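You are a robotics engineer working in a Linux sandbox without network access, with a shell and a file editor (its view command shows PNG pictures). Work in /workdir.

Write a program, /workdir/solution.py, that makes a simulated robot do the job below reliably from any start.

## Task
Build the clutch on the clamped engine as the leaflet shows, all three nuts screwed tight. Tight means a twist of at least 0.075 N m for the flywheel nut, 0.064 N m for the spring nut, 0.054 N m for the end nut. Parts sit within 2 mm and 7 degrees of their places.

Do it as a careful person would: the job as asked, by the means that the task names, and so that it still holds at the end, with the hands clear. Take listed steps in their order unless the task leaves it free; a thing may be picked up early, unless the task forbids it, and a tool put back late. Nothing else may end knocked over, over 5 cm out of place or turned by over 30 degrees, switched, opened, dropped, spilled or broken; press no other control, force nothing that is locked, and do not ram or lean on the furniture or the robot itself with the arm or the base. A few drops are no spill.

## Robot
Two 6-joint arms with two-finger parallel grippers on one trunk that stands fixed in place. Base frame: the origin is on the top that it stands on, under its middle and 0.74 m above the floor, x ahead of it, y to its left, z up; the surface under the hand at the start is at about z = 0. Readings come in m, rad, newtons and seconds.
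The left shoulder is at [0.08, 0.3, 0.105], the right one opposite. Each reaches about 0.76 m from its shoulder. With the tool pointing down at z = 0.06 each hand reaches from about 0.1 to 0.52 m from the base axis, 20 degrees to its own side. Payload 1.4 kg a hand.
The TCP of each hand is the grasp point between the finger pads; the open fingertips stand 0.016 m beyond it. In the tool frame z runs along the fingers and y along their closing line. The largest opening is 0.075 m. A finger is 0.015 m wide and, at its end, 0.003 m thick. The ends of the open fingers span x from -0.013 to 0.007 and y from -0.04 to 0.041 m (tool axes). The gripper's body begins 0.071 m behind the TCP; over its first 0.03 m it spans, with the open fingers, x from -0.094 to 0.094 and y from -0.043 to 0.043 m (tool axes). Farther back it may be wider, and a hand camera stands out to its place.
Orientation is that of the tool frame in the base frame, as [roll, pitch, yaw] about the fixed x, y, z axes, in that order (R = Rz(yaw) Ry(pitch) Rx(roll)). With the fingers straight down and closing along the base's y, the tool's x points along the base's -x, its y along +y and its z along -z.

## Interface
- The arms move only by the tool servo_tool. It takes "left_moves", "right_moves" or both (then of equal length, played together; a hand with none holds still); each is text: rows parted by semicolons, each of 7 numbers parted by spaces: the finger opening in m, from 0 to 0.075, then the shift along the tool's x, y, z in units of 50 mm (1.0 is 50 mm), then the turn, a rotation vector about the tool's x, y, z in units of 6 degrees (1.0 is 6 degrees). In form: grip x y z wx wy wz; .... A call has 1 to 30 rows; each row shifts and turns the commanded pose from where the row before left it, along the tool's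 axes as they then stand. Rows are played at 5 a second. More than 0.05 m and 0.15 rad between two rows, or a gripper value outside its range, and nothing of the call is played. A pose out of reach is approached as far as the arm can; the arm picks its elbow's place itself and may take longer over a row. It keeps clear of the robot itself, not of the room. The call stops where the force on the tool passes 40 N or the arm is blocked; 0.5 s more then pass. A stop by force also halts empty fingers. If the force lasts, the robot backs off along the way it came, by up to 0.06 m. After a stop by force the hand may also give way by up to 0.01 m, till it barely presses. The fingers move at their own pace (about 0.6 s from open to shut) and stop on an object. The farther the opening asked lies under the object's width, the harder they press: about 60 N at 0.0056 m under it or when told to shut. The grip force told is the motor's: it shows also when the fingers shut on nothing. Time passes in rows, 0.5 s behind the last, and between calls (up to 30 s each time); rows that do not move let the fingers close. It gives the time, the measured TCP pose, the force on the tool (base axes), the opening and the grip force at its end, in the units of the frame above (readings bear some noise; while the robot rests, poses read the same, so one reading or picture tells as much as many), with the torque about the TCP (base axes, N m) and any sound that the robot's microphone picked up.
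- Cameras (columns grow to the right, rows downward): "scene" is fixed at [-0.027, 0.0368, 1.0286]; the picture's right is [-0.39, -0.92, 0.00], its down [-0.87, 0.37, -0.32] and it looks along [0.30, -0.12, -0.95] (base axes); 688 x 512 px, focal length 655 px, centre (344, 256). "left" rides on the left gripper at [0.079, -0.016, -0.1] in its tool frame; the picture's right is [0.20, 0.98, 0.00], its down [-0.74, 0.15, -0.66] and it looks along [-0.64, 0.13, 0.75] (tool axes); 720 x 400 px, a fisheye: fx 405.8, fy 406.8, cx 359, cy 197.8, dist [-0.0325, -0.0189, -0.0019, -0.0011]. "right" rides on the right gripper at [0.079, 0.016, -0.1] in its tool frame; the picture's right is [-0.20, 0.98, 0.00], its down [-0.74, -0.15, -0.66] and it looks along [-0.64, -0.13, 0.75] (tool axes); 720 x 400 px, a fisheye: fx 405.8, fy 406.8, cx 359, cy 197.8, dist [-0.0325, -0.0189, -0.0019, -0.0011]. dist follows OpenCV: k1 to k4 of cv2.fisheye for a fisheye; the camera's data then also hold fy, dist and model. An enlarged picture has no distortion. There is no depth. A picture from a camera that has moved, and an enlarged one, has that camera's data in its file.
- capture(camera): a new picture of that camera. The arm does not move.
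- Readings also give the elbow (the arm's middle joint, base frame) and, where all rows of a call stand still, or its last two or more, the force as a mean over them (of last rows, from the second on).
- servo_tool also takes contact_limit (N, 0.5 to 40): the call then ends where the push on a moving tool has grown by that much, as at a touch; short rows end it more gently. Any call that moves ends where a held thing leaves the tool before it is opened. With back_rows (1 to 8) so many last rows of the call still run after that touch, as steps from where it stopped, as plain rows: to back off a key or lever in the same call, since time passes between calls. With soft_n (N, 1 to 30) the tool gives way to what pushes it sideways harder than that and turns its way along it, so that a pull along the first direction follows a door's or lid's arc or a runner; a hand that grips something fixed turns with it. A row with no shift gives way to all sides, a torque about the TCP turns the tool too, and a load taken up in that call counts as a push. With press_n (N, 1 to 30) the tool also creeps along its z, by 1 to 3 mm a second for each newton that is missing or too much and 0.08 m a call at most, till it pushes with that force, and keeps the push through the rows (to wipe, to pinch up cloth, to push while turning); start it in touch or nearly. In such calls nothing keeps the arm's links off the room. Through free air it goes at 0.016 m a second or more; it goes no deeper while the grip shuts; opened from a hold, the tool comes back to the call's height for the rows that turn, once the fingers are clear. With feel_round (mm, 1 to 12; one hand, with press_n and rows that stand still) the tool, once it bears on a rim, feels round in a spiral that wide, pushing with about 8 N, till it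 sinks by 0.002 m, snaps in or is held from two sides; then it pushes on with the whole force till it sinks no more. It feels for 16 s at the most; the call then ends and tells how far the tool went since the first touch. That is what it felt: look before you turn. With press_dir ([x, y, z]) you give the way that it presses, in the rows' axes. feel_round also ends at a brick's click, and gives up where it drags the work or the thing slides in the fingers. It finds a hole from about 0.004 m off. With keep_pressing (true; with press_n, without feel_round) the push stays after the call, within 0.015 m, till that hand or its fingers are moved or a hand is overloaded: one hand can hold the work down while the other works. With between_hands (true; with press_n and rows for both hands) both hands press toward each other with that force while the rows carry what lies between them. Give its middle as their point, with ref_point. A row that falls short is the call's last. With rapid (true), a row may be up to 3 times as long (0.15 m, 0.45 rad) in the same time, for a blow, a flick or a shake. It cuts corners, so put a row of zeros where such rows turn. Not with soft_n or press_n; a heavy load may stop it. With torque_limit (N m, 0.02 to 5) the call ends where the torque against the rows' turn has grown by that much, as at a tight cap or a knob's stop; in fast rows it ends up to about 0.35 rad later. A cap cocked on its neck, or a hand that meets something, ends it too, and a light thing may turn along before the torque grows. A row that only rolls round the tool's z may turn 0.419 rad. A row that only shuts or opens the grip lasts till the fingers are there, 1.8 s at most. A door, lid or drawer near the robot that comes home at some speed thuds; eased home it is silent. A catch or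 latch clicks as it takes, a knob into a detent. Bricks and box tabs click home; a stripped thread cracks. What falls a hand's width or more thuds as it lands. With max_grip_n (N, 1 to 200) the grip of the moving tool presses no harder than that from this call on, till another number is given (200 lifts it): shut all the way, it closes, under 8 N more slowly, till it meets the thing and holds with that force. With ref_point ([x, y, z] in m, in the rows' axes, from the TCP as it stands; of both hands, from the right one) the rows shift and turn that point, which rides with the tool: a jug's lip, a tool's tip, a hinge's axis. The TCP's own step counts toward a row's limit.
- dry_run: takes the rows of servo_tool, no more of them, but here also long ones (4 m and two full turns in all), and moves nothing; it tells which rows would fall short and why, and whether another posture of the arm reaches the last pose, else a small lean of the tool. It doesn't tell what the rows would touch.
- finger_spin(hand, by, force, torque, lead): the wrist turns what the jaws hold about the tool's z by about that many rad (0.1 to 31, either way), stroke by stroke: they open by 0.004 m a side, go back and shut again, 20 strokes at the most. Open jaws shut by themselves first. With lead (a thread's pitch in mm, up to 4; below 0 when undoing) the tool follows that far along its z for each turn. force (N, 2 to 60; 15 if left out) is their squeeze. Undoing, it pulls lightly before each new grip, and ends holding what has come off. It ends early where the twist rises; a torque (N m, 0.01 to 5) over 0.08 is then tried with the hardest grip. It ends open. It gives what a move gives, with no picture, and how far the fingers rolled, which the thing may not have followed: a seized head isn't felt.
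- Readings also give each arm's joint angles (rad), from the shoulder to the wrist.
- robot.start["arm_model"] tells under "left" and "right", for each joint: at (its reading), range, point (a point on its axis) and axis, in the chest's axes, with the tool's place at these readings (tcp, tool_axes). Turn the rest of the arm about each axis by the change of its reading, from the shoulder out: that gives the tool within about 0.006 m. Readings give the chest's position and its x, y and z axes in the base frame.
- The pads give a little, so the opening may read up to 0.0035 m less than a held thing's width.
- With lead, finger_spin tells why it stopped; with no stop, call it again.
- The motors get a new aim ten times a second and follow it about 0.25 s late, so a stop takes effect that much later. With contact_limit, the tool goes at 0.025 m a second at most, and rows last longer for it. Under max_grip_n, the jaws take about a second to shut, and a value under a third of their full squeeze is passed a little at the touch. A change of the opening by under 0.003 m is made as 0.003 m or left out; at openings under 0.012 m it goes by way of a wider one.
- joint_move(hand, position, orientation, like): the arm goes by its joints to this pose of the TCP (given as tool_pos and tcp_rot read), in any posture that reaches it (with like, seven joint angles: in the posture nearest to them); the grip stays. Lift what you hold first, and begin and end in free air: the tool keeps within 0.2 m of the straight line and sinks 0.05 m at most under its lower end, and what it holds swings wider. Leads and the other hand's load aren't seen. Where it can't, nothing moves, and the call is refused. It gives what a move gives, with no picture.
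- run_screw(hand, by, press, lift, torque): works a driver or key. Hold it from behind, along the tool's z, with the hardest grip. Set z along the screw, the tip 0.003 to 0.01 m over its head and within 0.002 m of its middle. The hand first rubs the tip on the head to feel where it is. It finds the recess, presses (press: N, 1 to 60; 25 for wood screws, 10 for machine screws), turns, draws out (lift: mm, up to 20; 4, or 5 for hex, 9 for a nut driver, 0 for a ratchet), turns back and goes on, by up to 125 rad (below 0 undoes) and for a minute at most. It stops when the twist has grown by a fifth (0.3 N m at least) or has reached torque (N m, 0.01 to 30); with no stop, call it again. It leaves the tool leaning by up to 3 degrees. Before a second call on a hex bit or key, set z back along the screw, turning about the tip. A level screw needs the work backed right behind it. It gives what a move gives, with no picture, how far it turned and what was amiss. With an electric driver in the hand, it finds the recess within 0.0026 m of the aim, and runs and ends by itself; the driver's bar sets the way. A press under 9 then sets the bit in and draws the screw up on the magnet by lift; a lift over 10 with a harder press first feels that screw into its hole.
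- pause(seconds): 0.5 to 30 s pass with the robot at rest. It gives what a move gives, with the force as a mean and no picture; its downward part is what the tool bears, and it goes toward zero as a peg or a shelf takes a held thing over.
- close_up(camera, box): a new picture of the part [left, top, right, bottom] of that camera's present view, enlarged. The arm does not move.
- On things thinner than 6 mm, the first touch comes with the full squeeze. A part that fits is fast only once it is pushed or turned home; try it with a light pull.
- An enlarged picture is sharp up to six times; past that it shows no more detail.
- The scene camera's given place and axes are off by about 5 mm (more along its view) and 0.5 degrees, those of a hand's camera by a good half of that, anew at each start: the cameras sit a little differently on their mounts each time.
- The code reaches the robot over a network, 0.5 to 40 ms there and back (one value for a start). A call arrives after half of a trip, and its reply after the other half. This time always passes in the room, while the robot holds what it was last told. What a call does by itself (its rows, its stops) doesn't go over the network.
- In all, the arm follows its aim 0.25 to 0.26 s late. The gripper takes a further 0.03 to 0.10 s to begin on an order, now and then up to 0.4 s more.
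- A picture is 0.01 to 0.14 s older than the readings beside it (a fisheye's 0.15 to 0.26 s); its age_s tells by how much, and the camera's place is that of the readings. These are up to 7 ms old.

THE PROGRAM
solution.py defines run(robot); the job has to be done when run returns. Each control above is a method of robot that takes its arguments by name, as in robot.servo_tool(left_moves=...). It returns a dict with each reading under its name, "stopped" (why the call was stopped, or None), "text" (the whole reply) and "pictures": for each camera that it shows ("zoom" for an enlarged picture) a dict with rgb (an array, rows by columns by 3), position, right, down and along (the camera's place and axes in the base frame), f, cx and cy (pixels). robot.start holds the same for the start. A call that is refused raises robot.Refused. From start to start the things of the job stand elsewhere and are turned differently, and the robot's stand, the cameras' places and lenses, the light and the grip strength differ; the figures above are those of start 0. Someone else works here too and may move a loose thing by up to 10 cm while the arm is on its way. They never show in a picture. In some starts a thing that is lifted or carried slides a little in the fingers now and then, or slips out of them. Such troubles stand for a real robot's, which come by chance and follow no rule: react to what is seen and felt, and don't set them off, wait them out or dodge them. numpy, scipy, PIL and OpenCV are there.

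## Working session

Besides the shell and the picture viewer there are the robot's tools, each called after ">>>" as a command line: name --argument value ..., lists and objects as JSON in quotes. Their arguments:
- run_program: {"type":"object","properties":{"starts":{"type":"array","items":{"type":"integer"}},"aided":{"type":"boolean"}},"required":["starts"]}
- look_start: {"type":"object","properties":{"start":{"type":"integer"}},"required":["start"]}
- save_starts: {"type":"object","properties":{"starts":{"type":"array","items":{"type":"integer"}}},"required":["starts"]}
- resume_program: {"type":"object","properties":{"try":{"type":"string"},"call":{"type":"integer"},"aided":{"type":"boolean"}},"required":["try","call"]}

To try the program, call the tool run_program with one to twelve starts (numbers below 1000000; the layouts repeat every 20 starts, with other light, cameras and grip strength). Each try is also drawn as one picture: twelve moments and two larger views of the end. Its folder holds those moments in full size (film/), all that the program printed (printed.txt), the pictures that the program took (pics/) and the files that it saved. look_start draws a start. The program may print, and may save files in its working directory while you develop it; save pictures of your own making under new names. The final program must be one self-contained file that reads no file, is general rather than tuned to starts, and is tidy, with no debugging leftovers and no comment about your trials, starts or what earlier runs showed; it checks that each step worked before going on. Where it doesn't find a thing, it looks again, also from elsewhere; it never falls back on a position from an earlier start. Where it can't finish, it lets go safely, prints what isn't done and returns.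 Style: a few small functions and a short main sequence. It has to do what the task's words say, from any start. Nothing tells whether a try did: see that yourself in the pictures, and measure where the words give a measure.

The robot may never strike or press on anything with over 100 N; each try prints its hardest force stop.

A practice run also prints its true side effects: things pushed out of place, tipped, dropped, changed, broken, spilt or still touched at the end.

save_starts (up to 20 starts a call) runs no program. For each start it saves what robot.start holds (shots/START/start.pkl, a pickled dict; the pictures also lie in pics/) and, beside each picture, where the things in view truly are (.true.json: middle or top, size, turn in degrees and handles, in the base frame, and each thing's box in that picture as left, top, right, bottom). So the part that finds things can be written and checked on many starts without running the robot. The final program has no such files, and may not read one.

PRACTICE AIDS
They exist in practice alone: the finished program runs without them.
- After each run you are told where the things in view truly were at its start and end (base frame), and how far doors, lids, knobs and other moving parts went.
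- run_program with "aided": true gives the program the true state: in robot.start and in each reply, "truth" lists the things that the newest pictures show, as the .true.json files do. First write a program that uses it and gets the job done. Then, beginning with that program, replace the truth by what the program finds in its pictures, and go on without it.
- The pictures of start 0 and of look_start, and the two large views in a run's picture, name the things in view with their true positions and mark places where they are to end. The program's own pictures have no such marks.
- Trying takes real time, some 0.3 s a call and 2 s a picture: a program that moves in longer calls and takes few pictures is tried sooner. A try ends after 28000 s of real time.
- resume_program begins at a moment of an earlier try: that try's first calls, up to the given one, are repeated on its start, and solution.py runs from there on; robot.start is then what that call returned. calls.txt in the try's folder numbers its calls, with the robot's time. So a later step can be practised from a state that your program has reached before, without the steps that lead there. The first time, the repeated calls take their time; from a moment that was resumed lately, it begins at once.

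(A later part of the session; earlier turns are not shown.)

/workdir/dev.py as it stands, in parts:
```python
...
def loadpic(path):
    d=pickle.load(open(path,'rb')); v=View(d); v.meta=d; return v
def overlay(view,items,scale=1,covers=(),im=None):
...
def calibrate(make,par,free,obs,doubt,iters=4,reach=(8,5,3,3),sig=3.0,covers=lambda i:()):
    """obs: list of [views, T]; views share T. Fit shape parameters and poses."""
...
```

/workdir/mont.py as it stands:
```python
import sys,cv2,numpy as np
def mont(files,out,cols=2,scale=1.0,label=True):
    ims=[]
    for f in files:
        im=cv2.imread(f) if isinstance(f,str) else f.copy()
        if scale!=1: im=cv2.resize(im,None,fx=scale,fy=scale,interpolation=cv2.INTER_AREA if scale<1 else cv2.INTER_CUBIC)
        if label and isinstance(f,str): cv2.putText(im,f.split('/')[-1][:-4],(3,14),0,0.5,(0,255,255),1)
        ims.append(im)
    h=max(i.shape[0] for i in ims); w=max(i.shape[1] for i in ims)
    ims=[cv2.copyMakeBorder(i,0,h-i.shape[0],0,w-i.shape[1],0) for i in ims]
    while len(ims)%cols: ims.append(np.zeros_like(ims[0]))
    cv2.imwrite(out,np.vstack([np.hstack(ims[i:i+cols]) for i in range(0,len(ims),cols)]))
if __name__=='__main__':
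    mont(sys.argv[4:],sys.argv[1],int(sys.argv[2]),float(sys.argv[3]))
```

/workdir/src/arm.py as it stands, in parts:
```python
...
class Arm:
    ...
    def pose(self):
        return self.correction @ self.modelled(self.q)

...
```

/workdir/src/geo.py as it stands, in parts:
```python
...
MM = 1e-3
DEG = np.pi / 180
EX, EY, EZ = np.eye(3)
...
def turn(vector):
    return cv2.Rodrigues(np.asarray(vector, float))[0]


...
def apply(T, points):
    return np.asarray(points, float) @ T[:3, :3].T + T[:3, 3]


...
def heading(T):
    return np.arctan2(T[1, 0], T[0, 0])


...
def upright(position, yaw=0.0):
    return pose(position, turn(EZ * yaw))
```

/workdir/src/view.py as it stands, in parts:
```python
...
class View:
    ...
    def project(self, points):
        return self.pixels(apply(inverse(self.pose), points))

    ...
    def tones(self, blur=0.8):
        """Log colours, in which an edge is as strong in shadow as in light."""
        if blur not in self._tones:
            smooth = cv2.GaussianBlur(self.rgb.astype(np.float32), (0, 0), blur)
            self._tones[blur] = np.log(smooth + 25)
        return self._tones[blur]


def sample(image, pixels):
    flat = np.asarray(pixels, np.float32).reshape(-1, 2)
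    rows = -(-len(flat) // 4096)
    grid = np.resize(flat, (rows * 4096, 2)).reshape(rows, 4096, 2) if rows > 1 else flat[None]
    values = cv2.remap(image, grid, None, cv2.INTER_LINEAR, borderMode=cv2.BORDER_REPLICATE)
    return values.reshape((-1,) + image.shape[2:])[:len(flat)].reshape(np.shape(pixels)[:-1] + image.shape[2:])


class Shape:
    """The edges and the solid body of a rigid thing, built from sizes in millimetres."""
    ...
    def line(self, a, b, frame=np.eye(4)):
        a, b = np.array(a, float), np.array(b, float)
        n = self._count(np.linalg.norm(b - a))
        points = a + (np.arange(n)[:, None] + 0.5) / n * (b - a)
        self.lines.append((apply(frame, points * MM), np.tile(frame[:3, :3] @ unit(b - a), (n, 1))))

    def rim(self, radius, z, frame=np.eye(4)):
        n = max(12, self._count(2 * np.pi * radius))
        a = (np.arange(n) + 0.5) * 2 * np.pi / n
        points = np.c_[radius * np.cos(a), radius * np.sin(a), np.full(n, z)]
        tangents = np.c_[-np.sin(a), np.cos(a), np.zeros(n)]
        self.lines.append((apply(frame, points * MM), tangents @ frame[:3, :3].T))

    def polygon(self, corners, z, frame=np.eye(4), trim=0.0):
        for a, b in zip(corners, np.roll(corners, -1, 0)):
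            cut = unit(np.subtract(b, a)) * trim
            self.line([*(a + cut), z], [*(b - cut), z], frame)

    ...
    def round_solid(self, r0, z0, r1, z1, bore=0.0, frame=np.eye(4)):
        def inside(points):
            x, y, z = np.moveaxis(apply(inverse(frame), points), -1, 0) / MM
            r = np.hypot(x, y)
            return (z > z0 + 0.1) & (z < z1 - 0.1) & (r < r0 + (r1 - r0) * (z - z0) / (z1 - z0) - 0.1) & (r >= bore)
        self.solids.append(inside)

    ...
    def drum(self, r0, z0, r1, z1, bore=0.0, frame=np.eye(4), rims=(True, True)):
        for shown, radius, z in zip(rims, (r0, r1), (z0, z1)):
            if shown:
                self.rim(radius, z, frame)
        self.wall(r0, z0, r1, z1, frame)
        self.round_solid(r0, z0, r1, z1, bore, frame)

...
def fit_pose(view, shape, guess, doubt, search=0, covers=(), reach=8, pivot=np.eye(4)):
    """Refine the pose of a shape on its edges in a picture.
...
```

View /workdir/v/a.png

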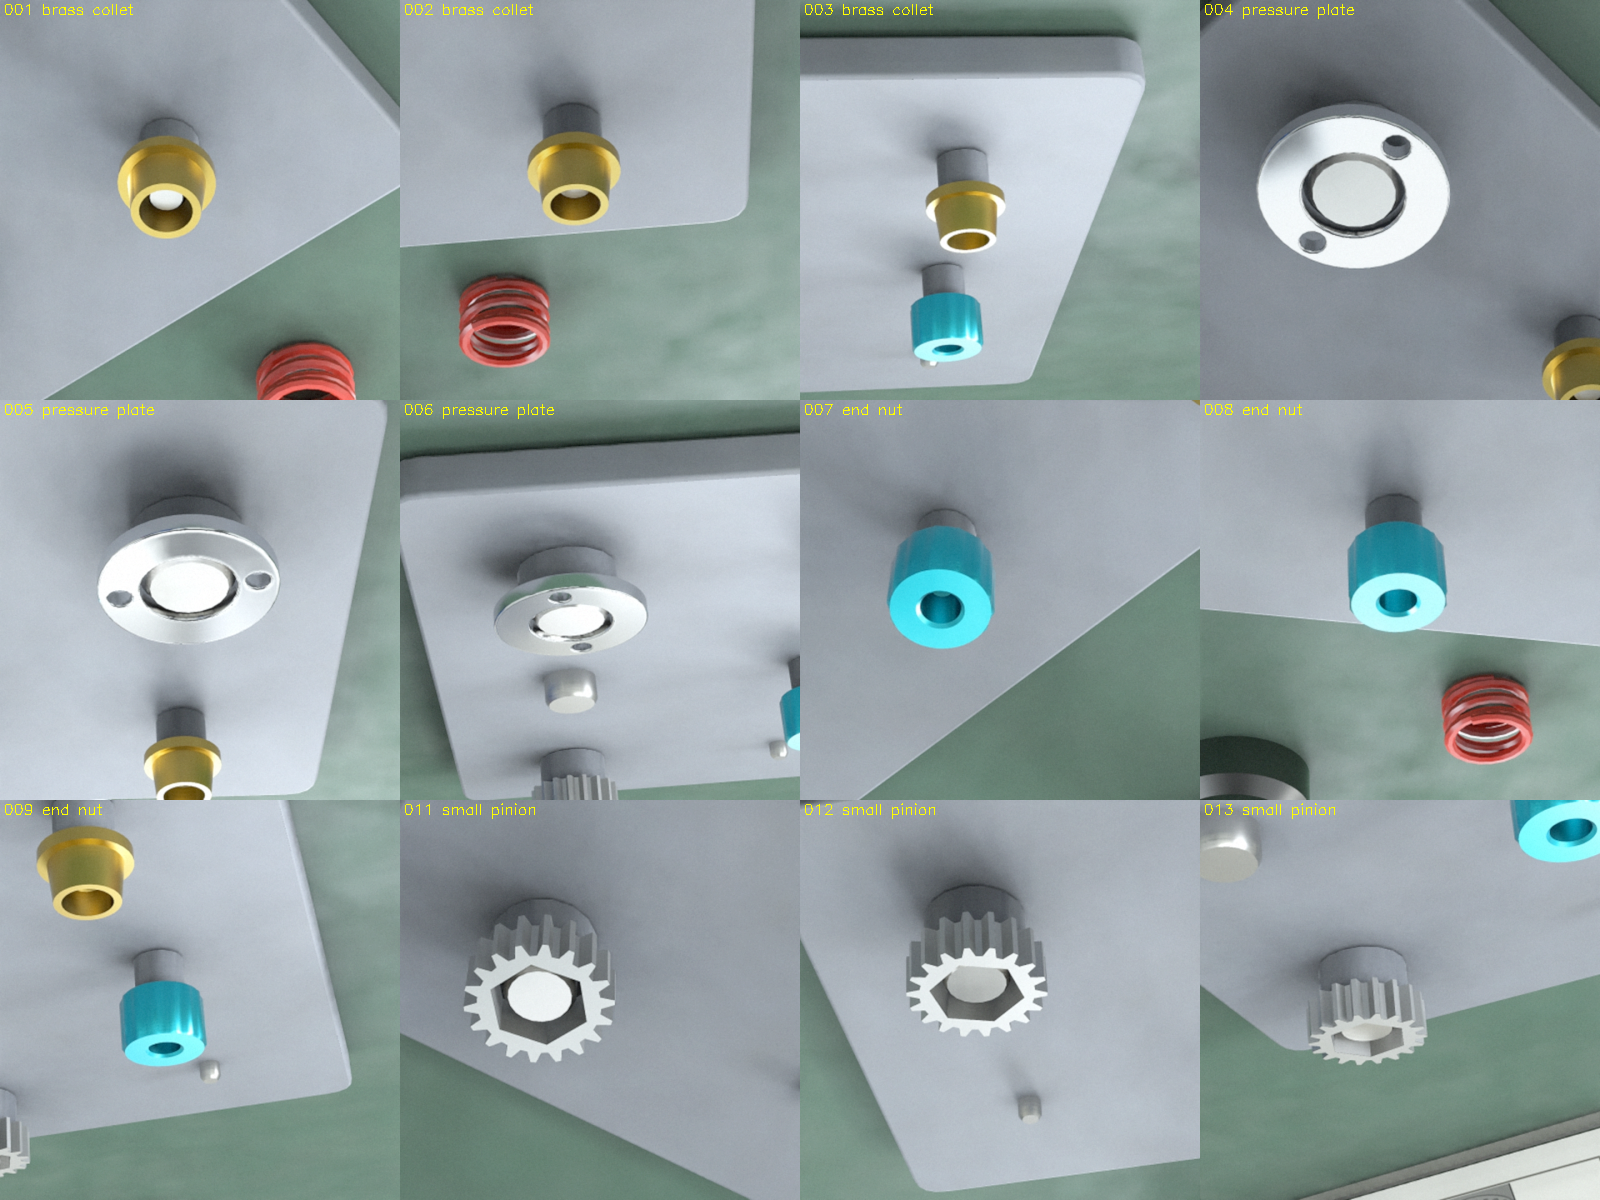

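View /workdir/v/b.png

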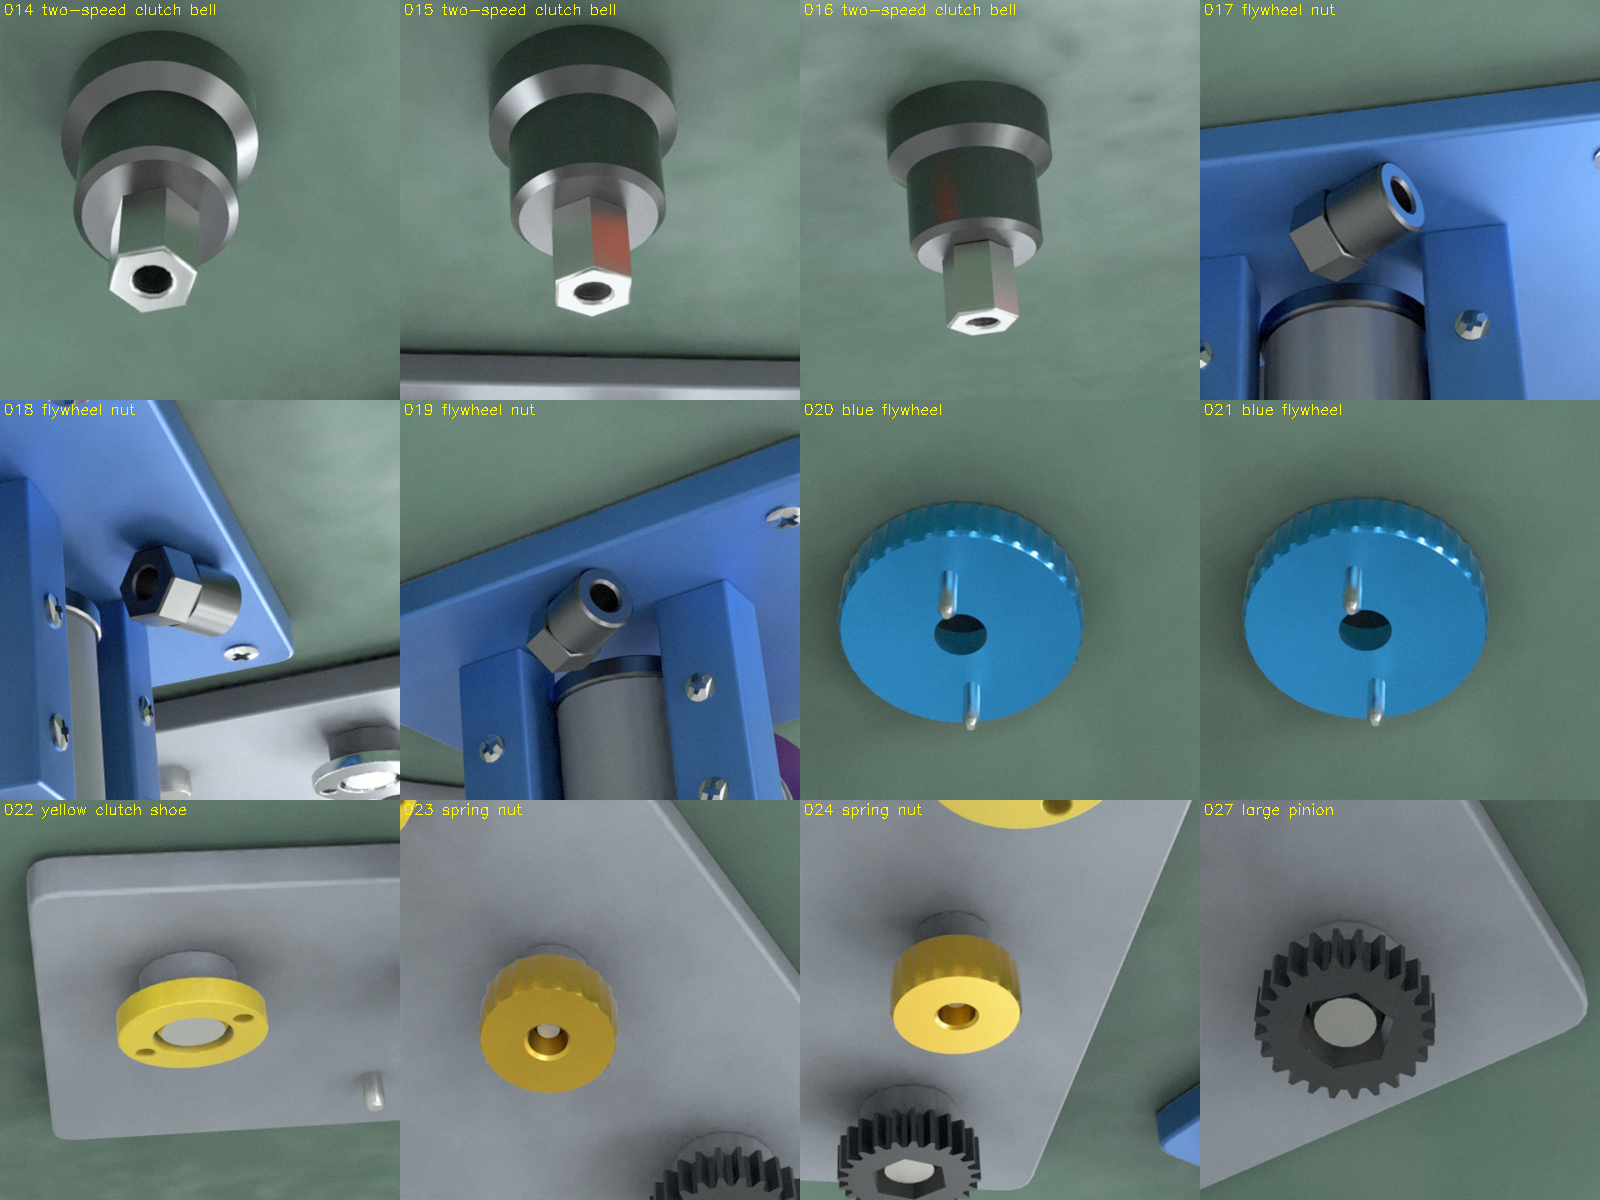

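```bash
cd /workdir && cat > exp/cal_parts.py <<'EOF'
from dev import *
def ngon(n,r,phase=0): a=phase+np.arange(n)*2*np.pi/n; return r*np.c_[np.cos(a),np.sin(a)]
def at(x,y=0): return pose([x*MM,y*MM,0])
def collet(r=7,hf=1.8,r0=5.5,r1=4.6,h=8,b=3.3):
    s=Shape(0.5); s.drum(r,0,r,hf); s.drum(r0,hf,r1,h,b,rims=(False,True)); s.rim(b,h); return s
def disc(r=13.5,h=3,b=7.1,px=10,pr=1.9):
    s=Shape(0.7); s.drum(r,0,r,h,b); s.rim(b,h)
    for k in(-1,1): s.rim(pr,h,at(k*px))
    return s
def nut(r=7.5,h=10,b=3.0,rb=7.5):
    s=Shape(0.5); s.drum(rb,0,r,h,b); s.rim(b,h); return s
def fly(r=18,h=8,b=3.8,px=10,pr=1,ph=16):
    s=Shape(0.8); s.drum(r,0,r,h,b); s.rim(b,h); s.spacing=0.4
    for k in(-1,1): s.drum(pr,h+0.5,pr,ph,frame=at(k*px),rims=(False,False))
    return s
def prism(s,r,z0,z1,bore=0):
    c=ngon(6,r); s.polygon(c,z1,trim=0.4); s.polygon(c,z0,trim=0.4)
    for x,y in c: s.line([x,y,z0+0.3],[x,y,z1-0.3])
    s.round_solid(r*0.87,z0,r*0.87,z1,bore)
def bell(r0=16,z0=10,r1=13,z1=13,z2=26,r2=11.5,z3=28,hr=6.4,h=42,b=2.9):
    s=Shape(0.8); s.drum(r0,0,r0,z0); s.round_solid(r0,z0,r1,z1); s.drum(r1,z1,r1,z2); s.drum(r1,z2,r2,z3,rims=(False,True))
    s.spacing=0.5; prism(s,hr,z3,h); s.rim(b,h); return s
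def fnut(hr=6.93,hh=7,r=5.8,h=18,b=2.7,z1=17.5):
    s=Shape(0.5); prism(s,hr,0,hh); s.drum(r,hh,r,z1,rims=(False,True)); s.rim(b,h); s.rim(b,0); return s
def pinion(n=20,r=10.5,root=8.3,h=7,hr=6.9,w0=0.3,w1=0.13,ph=0):
    s=Shape(0.6); s.polygon(ngon(6,hr),h,trim=0.4); s.round_solid(root,0,root,h,hr*0.87)
    p=2*np.pi/n
    for k in range(n):
        for sd in(-1,1):
            a0=(k+ph+sd*w0)*p; a1=(k+ph+sd*w1)*p
            s.line([root*np.cos(a0),root*np.sin(a0),h],[r*np.cos(a1),r*np.sin(a1),h])
    return s
import inspect
MODELS={'brass collet':(collet,{}),'pressure plate':(disc,{}),'yellow clutch shoe':(disc,dict(h=5)),'end nut':(nut,{}),'spring nut':(nut,dict(r=10,rb=10,h=8)),
 'blue flywheel':(fly,{}),'two-speed clutch bell':(bell,{}),'flywheel nut':(fnut,{}),'small pinion':(pinion,{}),'large pinion':(pinion,dict(n=24,r=12.5,root=10.3))}
def defaults(name):
    f,o=MODELS[name]; d={k:p.default for k,p in inspect.signature(f).parameters.items()}; d.update(o); return f,d
pics=[loadpic(f) for f in sorted(glob.glob('runs/009_start*/pic*.pkl'))]
def first(v,sh,name):
    t=v.meta['truth']; c=np.array(t['centre']); h=t['size'][2] if name!='flywheel nut' else 0.018
    best=(None,-1)
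    per={'pressure plate':180,'yellow clutch shoe':180,'blue flywheel':180,'two-speed clutch bell':60,'small pinion':60,'large pinion':60}.get(name)
    if name=='flywheel nut':
        for yaw in range(0,360,15):
            for roll in (0,30):
                T=pose(c,turn(EZ*yaw*DEG)@turn(EY*94*DEG)@turn(EZ*roll*DEG))@pose([0,0,-0.009])
                U,q=fit_pose(v,sh,T,np.r_[[1.5*MM]*3,0.15,0.15,0.15],search=50,pivot=pose([0,0,0.009]),reach=14)
                if q>best[1]: best=(U,q)
        return best
    for yaw in (np.arange(0,per,4) if per else [0]):
        T=upright(c-[0,0,h/2],yaw*DEG)
        U,q=fit_pose(v,sh,T,np.r_[[2*MM]*2,1*MM,0.005,0.005,0.05],search=60,reach=10)
        if q>best[1]: best=(U,q)
    return best
if __name__=='__main__':
    ims=[]
    for name in sys.argv[1:]:
        name=[n for n in MODELS if name in n][0]
        f,par=defaults(name); vs=[v for v in pics if v.meta['name']==name]
        sh=f(**par); obs=[]
        for v in vs:
            U,q=first(v,sh,name); obs.append([[v],U]); print(name,round(q,2),U[:3,3]*1000,np.degrees(heading(U)).round(1),v.meta['truth'])
        free=[k for k in par if k not in('n',)]
        par=calibrate(f,par,free,obs,np.r_[[1*MM]*3,0.003,0.003,0.05] if name!='flywheel nut' else np.r_[[1*MM]*3,.1,.1,.1],iters=5,reach=(14,10,6,4,3),sig=2.0)
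        for (v,),U in obs[:4]:
            im=overlay(v,[(f(**par),U)]); c=v.project(apply(U,[0,0,0.005 if 'bell' not in name else 0.02])).astype(int); hw=300 if name in('blue flywheel','two-speed clutch bell') else 200
            c=np.clip(c,hw,720-hw); ims.append(cv2.resize(im[c[1]-hw:c[1]+hw,c[0]-hw:c[0]+hw],(400,400),interpolation=cv2.INTER_AREA))
    mont(ims,'v/a.png',4)
EOF
time ./py exp/cal_parts.py collet plate shoe 'end nut' 2>&1 | cut -c1-260
```

```text
brass collet 0.51 [241.73 -24.29  18.75] -0.0 {'name': 'brass collet', 'centre': [0.24, -0.019, 0.021], 'size': [0.014, 0.014, 0.008], 'yaw': -65.0, 'tilt': 0, 'foot_top_z': [0.017, 0.025]}
brass collet 0.57 [243.37 -26.76  19.03] 0.0 {'name': 'brass collet', 'centre': [0.24, -0.019, 0.021], 'size': [0.014, 0.014, 0.008], 'yaw': -65.0, 'tilt': 0, 'foot_top_z': [0.017, 0.025]}
brass collet 0.66 [241.77 -25.26  18.93] -0.0 {'name': 'brass collet', 'centre': [0.24, -0.019, 0.021], 'size': [0.014, 0.014, 0.008], 'yaw': -65.0, 'tilt': 0, 'foot_top_z': [0.017, 0.025]}
brass collet 0.49 [162.21  61.09  17.22] -0.0 {'name': 'brass collet', 'centre': [0.16, 0.067, 0.021], 'size': [0.014, 0.014, 0.008], 'yaw': -61.0, 'tilt': 0, 'foot_top_z': [0.017, 0.025]}
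brass collet 0.58 [164.27  58.89  18.34] 0.0 {'name': 'brass collet', 'centre': [0.16, 0.067, 0.021], 'size': [0.014, 0.014, 0.008], 'yaw': -61.0, 'tilt': 0, 'foot_top_z': [0.017, 0.025]}
brass collet 0.26 [162.17  61.59  18.85] -0.0 {'name': 'brass collet', 'centre': [0.16, 0.067, 0.021], 'size': [0.014, 0.014, 0.008], 'yaw': -61.0, 'tilt': 0, 'foot_top_z': [0.017, 0.025]}
median res 0.339 1450
median res 0.257 1536
median res 0.223 1537
median res 0.202 1537
median res 0.192 1533
r=6.97, hf=2.02, r0=5.48, r1=4.89, h=8.19, b=3.65
pressure plate 0.25 [242.92 -75.89  15.91] 16.3 {'name': 'pressure plate', 'centre': [0.24, -0.071, 0.019], 'size': [0.027, 0.027, 0.003], 'yaw': 10.0, 'tilt': 0, 'foot_top_z': [0.017, 0.02]}
pressure plate 0.66 [242.26 -76.85  17.77] 12.8 {'name': 'pressure plate', 'centre': [0.24, -0.071, 0.019], 'size': [0.027, 0.027, 0.003], 'yaw': 10.0, 'tilt': 0, 'foot_top_z': [0.017, 0.02]}
pressure plate 0.6 [243.88 -76.27  17.12] 11.3 {'name': 'pressure plate', 'centre': [0.24, -0.071, 0.019], 'size': [0.027, 0.027, 0.003], 'yaw': 10.0, 'tilt': 0, 'foot_top_z': [0.017, 0.02]}
median res 0.881 841
median res 0.667 860
median res 0.503 856
median res 0.398 850
median res 0.376 846
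r=13.54, h=2.60, b=7.28, px=10.44, pr=1.83
yellow clutch shoe 0.69 [ 273.01 -340.3    17.58] 60.0 {'name': 'yellow clutch shoe', 'centre': [0.271, -0.333, 0.02], 'size': [0.027, 0.027, 0.005], 'yaw': 62.0, 'tilt': 0, 'foot_top_z': [0.017, 0.022]}
yellow clutch shoe 0.14 [ 269.45 -273.68   17.81] 162.6 {'name': 'yellow clutch shoe', 'centre': [0.267, -0.272, 0.02], 'size': [0.027, 0.027, 0.005], 'yaw': 27.0, 'tilt': 0, 'foot_top_z': [0.017, 0.022]}
yellow clutch shoe 0.72 [ 267.88 -280.27   18.13] 27.7 {'name': 'yellow clutch shoe', 'centre': [0.267, -0.272, 0.02], 'size': [0.027, 0.027, 0.005], 'yaw': 27.0, 'tilt': 0, 'foot_top_z': [0.017, 0.022]}
yellow clutch shoe 0.7 [ 266.8  -278.46   18.05] 27.8 {'name': 'yellow clutch shoe', 'centre': [0.267, -0.272, 0.02], 'size': [0.027, 0.027, 0.005], 'yaw': 27.0, 'tilt': 0, 'foot_top_z': [0.017, 0.022]}
median res 0.626 1041
median res 0.446 1010
median res 0.304 989
median res 0.232 973
median res 0.207 954
r=13.55, h=4.52, b=7.22, px=10.38, pr=1.72
end nut 0.08 [290.25 -22.26  16.4 ] 0.0 {'name': 'end nut', 'centre': [0.29, -0.018, 0.022], 'size': [0.015, 0.015, 0.01], 'yaw': -90.0, 'tilt': 0, 'foot_top_z': [0.017, 0.027]}
end nut 0.68 [291.   -20.3   13.61] -0.0 {'name': 'end nut', 'centre': [0.29, -0.018, 0.022], 'size': [0.015, 0.015, 0.01], 'yaw': -90.0, 'tilt': 0, 'foot_top_z': [0.017, 0.027]}
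end nut 0.55 [297.36 -26.47  15.94] -0.0 {'name': 'end nut', 'centre': [0.29, -0.018, 0.022], 'size': [0.015, 0.015, 0.01], 'yaw': -90.0, 'tilt': 0, 'foot_top_z': [0.017, 0.027]}
end nut 0.48 [216.78  63.48  16.3 ] 0.1 {'name': 'end nut', 'centre': [0.21, 0.071, 0.022], 'size': [0.015, 0.015, 0.01], 'yaw': -86.0, 'tilt': 0, 'foot_top_z': [0.017, 0.027]}
median res 0.672 778
median res 0.497 764
median res 0.364 753
median res 0.551 739
median res 0.297 724
r=7.39, h=9.93, b=3.44, rb=7.44
real	0m21.554s
user	0m26.376s
sys	0m1.593s
```

View /workdir/v/a.png

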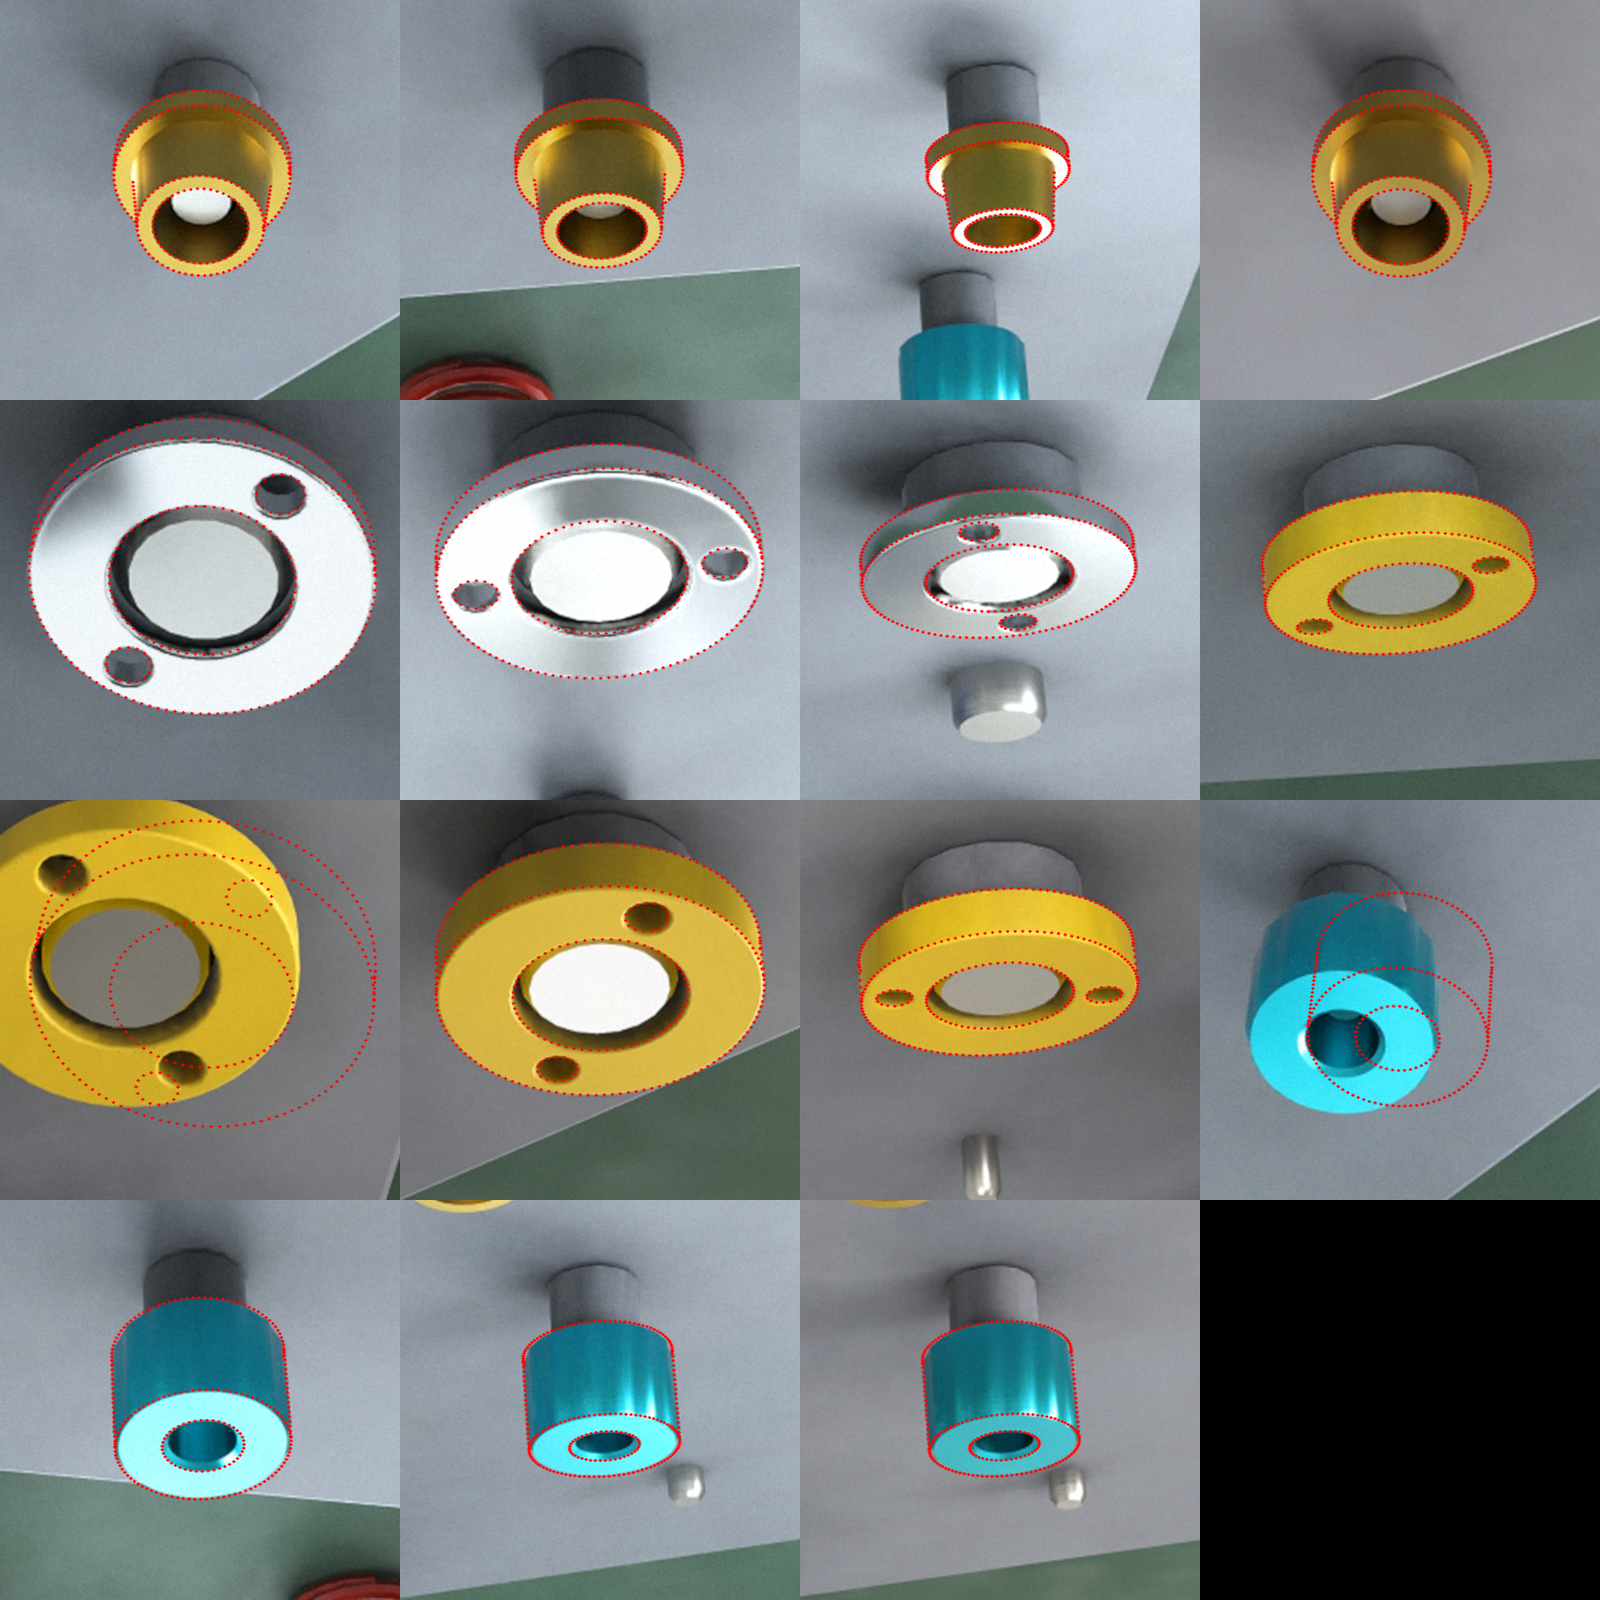

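```bash
cd /workdir && sed -i "s/c=np.array(t\['centre'\]);/c=np.array(t['centre'])+[0.002,-0.0065,0];/; s/search=60,reach=10/search=80,reach=10/; s/' '/' '/" exp/cal_parts.py && sed -i "s/,v.meta\['truth'\])/,v.meta['truth']['yaw'])/" exp/cal_parts.py && ./py exp/cal_parts.py collet plate shoe 'end nut' 2>&1 | grep -v median | cut -c1-160;  ./py exp/cal_parts.py 'spring nut' 'blue fly' bell 'flywheel nut' small large 2>&1 | grep -v median| cut -c1-160; ./py -c "
import cv2; im=cv2.imread('v/a.png'); cv2.imwrite('v/a.png',cv2.resize(im,None,fx=0.85,fy=0.85,interpolation=cv2.INTER_AREA))"
```

```text
brass collet 0.5 [241.65 -24.4   18.94] -0.0 -65.0
brass collet 0.57 [243.36 -27.11  19.31] 0.0 -65.0
brass collet 0.66 [241.87 -25.25  18.88] -0.0 -65.0
brass collet 0.47 [162.02  60.58  18.02] -0.0 -61.0
brass collet 0.59 [164.39  58.66  18.54] 0.0 -61.0
brass collet 0.63 [161.38  60.06  19.18] -0.0 -61.0
r=6.90, hf=2.00, r0=5.43, r1=4.84, h=8.12, b=3.62
pressure plate 0.74 [243.15 -77.3   16.86] 9.4 10.0
pressure plate 0.68 [242.27 -77.05  17.94] 12.8 10.0
pressure plate 0.6 [244.16 -76.27  16.98] 10.9 10.0
r=13.52, h=2.59, b=7.27, px=10.42, pr=1.83
yellow clutch shoe 0.68 [ 273.11 -340.48   17.49] 61.7 62.0
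yellow clutch shoe 0.67 [ 267.17 -279.98   18.55] 28.1 27.0
yellow clutch shoe 0.72 [ 267.86 -280.29   18.16] 27.4 27.0
yellow clutch shoe 0.7 [ 266.92 -278.62   17.96] 29.8 27.0
r=13.58, h=4.53, b=7.25, px=10.40, pr=1.76
end nut 0.56 [296.82 -23.47  12.05] -0.1 -90.0
end nut 0.68 [291.04 -20.47  13.74] 0.0 -90.0
end nut 0.58 [297.65 -26.53  15.8 ] -0.0 -90.0
end nut 0.58 [219.97  62.67  14.78] 0.1 -86.0
r=7.42, h=10.04, b=3.46, rb=7.64
spring nut 0.6 [ 323.17 -319.23   10.59] 0.0 -63.0
spring nut 0.69 [ 322.7  -313.53   12.5 ] 0.0 -63.0
spring nut 0.57 [ 323.06 -321.6    14.36] -0.0 -63.0
spring nut 0.4 [ 319.32 -287.3    14.63] 0.0 -98.0
spring nut 0.69 [ 320.74 -283.28   13.44] -0.0 -98.0
spring nut 0.7 [ 320.09 -291.45   14.88] 0.0 -98.0
r=9.93, h=8.13, b=3.45, rb=10.04
blue flywheel 0.64 [ 192.98 -308.35   -4.42] 161.8 -20.0
blue flywheel 0.65 [ 192.59 -307.91   -4.47] 161.6 -20.0
r=18.11, h=8.13, b=3.97, px=8.00, pr=0.73, ph=15.99
two-speed clutch bell 0.38 [307.83  72.05  -0.97] 44.9 -85.0
two-speed clutch bell 0.44 [306.85  73.8   -0.92] 24.4 -85.0
two-speed clutch bell 0.41 [308.54  72.2    0.54] 38.0 -85.0
two-speed clutch bell 0.44 [ 155.3  -114.57   -2.77] 43.6 -124.0
two-speed clutch bell 0.41 [ 153.55 -114.29   -1.39] 45.9 -124.0
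r0=16.06, z0=8.98, r1=12.63, z1=12.11, z2=26.69, r2=11.25, z3=28.19, hr=6.83, h=42.21, b=2.73
flywheel nut 0.67 [ 262.91 -189.08   14.49] 11.1 -165.0
flywheel nut 0.81 [ 261.4  -186.45   15.04] 15.7 -165.0
flywheel nut 0.73 [ 260.76 -186.92   16.04] -147.7 -165.0
hr=6.91, hh=6.50, r=5.95, h=17.05, b=2.80, z1=17.28
small pinion 0.37 [343.52 -77.73  16.42] 40.1 160.0
small pinion 0.46 [341.57 -81.5   20.78] 40.9 160.0
small pinion 0.46 [341.38 -77.02  18.3 ] 40.1 160.0
small pinion 0.48 [266.11  12.86  20.75] 42.9 164.0
small pinion 0.31 [266.66  16.55  16.71] 44.7 164.0
small pinion 0.41 [264.85  15.65  18.3 ] 44.4 164.0
r=8.50, root=7.31, h=7.04, hr=6.94, w0=0.54, w1=0.30, ph=-0.03
large pinion 0.5 [ 359.89 -295.75   20.74] 46.5 162.0
large pinion 0.48 [ 359.83 -297.87   20.43] 46.5 162.0
large pinion 0.64 [ 361.05 -292.23   20.38] 46.8 162.0
large pinion 0.45 [ 365.   -294.11   20.16] 12.2 127.0
large pinion 0.49 [ 364.81 -296.15   20.69] 12.2 127.0
large pinion 0.71 [ 363.55 -288.43   20.43] 12.1 127.0
r=12.39, root=10.36, h=7.01, hr=7.01, w0=0.42, w1=0.14, ph=0.33
```

View /workdir/v/a.png

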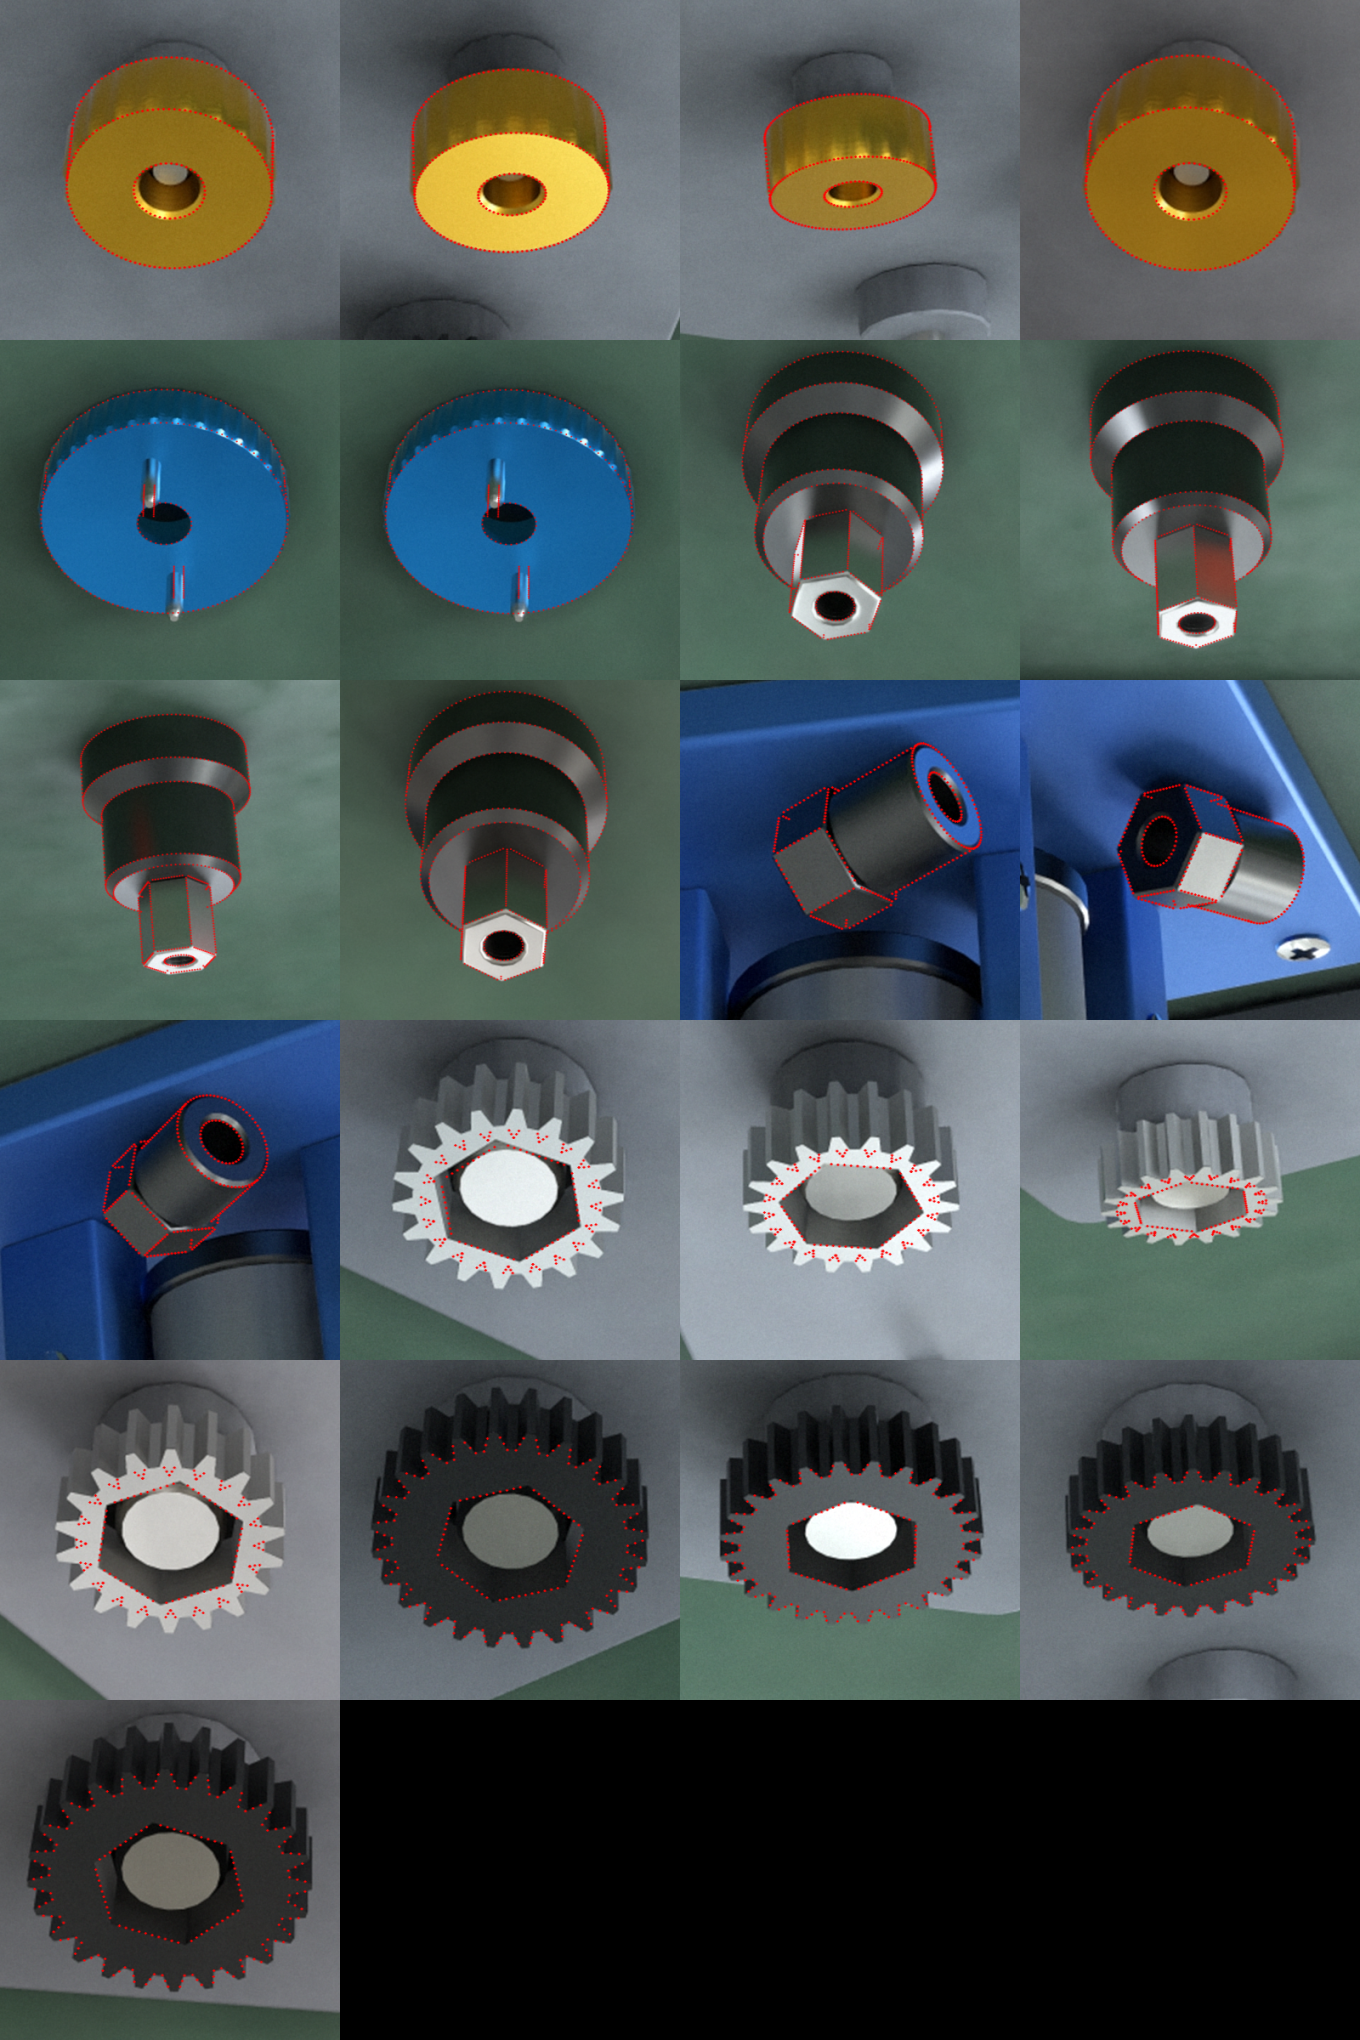

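```bash
cd /workdir && cat > exp/cal_parts2.py <<'EOF'
import sys; sys.argv=sys.argv[:1]+sys.argv[1:]
exec(open('exp/cal_parts.py').read().split("if __name__")[0])
MODELS['blue flywheel']=(fly,dict(px=10.4,pr=1.1,b=3.95,ph=15.8,h=8.1))
MODELS['two-speed clutch bell']=(bell,dict(r0=16.06,z0=8.98,r1=12.63,z1=12.11,z2=26.69,r2=11.25,z3=28.19,hr=6.83,h=42.21,b=2.73))
MODELS['large pinion']=(pinion,dict(n=24,r=12.39,root=10.36,h=7.01,hr=7.01,w0=0.42,w1=0.14,ph=0.33))
MODELS['brass collet']=(collet,dict(r=6.90,hf=2.00,r0=5.43,r1=4.84,h=8.12,b=3.62))
MODELS['pressure plate']=(disc,dict(r=13.52,h=2.59,b=7.27,px=10.42,pr=1.83))
MODELS['yellow clutch shoe']=(disc,dict(r=13.58,h=4.53,b=7.25,px=10.40,pr=1.76))
MODELS['end nut']=(nut,dict(r=7.42,h=10.04,b=3.46,rb=7.64))
MODELS['spring nut']=(nut,dict(r=9.93,h=8.13,b=3.45,rb=10.04))
MODELS['flywheel nut']=(fnut,dict(hr=6.91,hh=6.50,r=5.95,h=17.6,b=2.80,z1=17.2))
# small pinion: tooth count and phase from the polar profile
for v in [v for v in pics if 'pinion' in v.meta['name']]:
    s=Shape(0.5); s.polygon(ngon(6,7.1),7,trim=0.4)
    t=v.meta['truth']; best=max((fit_pose(v,s,upright(np.array(t['centre'])+[0.002,-0.0065,-0.0035],(t['yaw']+y)*DEG),np.r_[[2*MM]*2,1*MM,0.005,0.005,0.03],search=70,reach=10) for y in (0,4,-4)),key=lambda x:x[1])
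    U=best[0]; a=np.arange(720)*np.pi/360; R=9.7 if 'small' in v.meta['name'] else 11.6
    prof=sample(v.tones().mean(2),v.project(apply(U,np.c_[R*np.cos(a),R*np.sin(a),np.full(720,7)]*MM)))
    F=np.fft.rfft(prof); k=np.abs(F[12:40]).argmax()+12
    print(v.meta['name'],round(best[1],2),round(np.degrees(heading(U)),1),t['yaw'],'n',k,'phase',round(-np.angle(F[k])/2/np.pi,2))
EOF
./py exp/cal_parts2.py
```

```text
small pinion 1.0 160.0 160.0 n 18 phase 0.32
small pinion 0.99 160.2 160.0 n 18 phase 0.32
small pinion 0.88 160.1 160.0 n 18 phase 0.31
large pinion 0.97 162.1 162.0 n 23 phase 0.25
large pinion 1.0 161.6 162.0 n 24 phase 0.33
large pinion 1.0 161.2 162.0 n 23 phase -0.49
small pinion 1.0 164.0 164.0 n 18 phase 0.34
small pinion 0.5 164.5 164.0 n 17 phase 0.21
small pinion 0.73 162.5 164.0 n 18 phase 0.41
large pinion 0.98 126.9 127.0 n 23 phase 0.2
large pinion 1.0 127.2 127.0 n 24 phase 0.32
large pinion 1.0 127.4 127.0 n 24 phase 0.32
```

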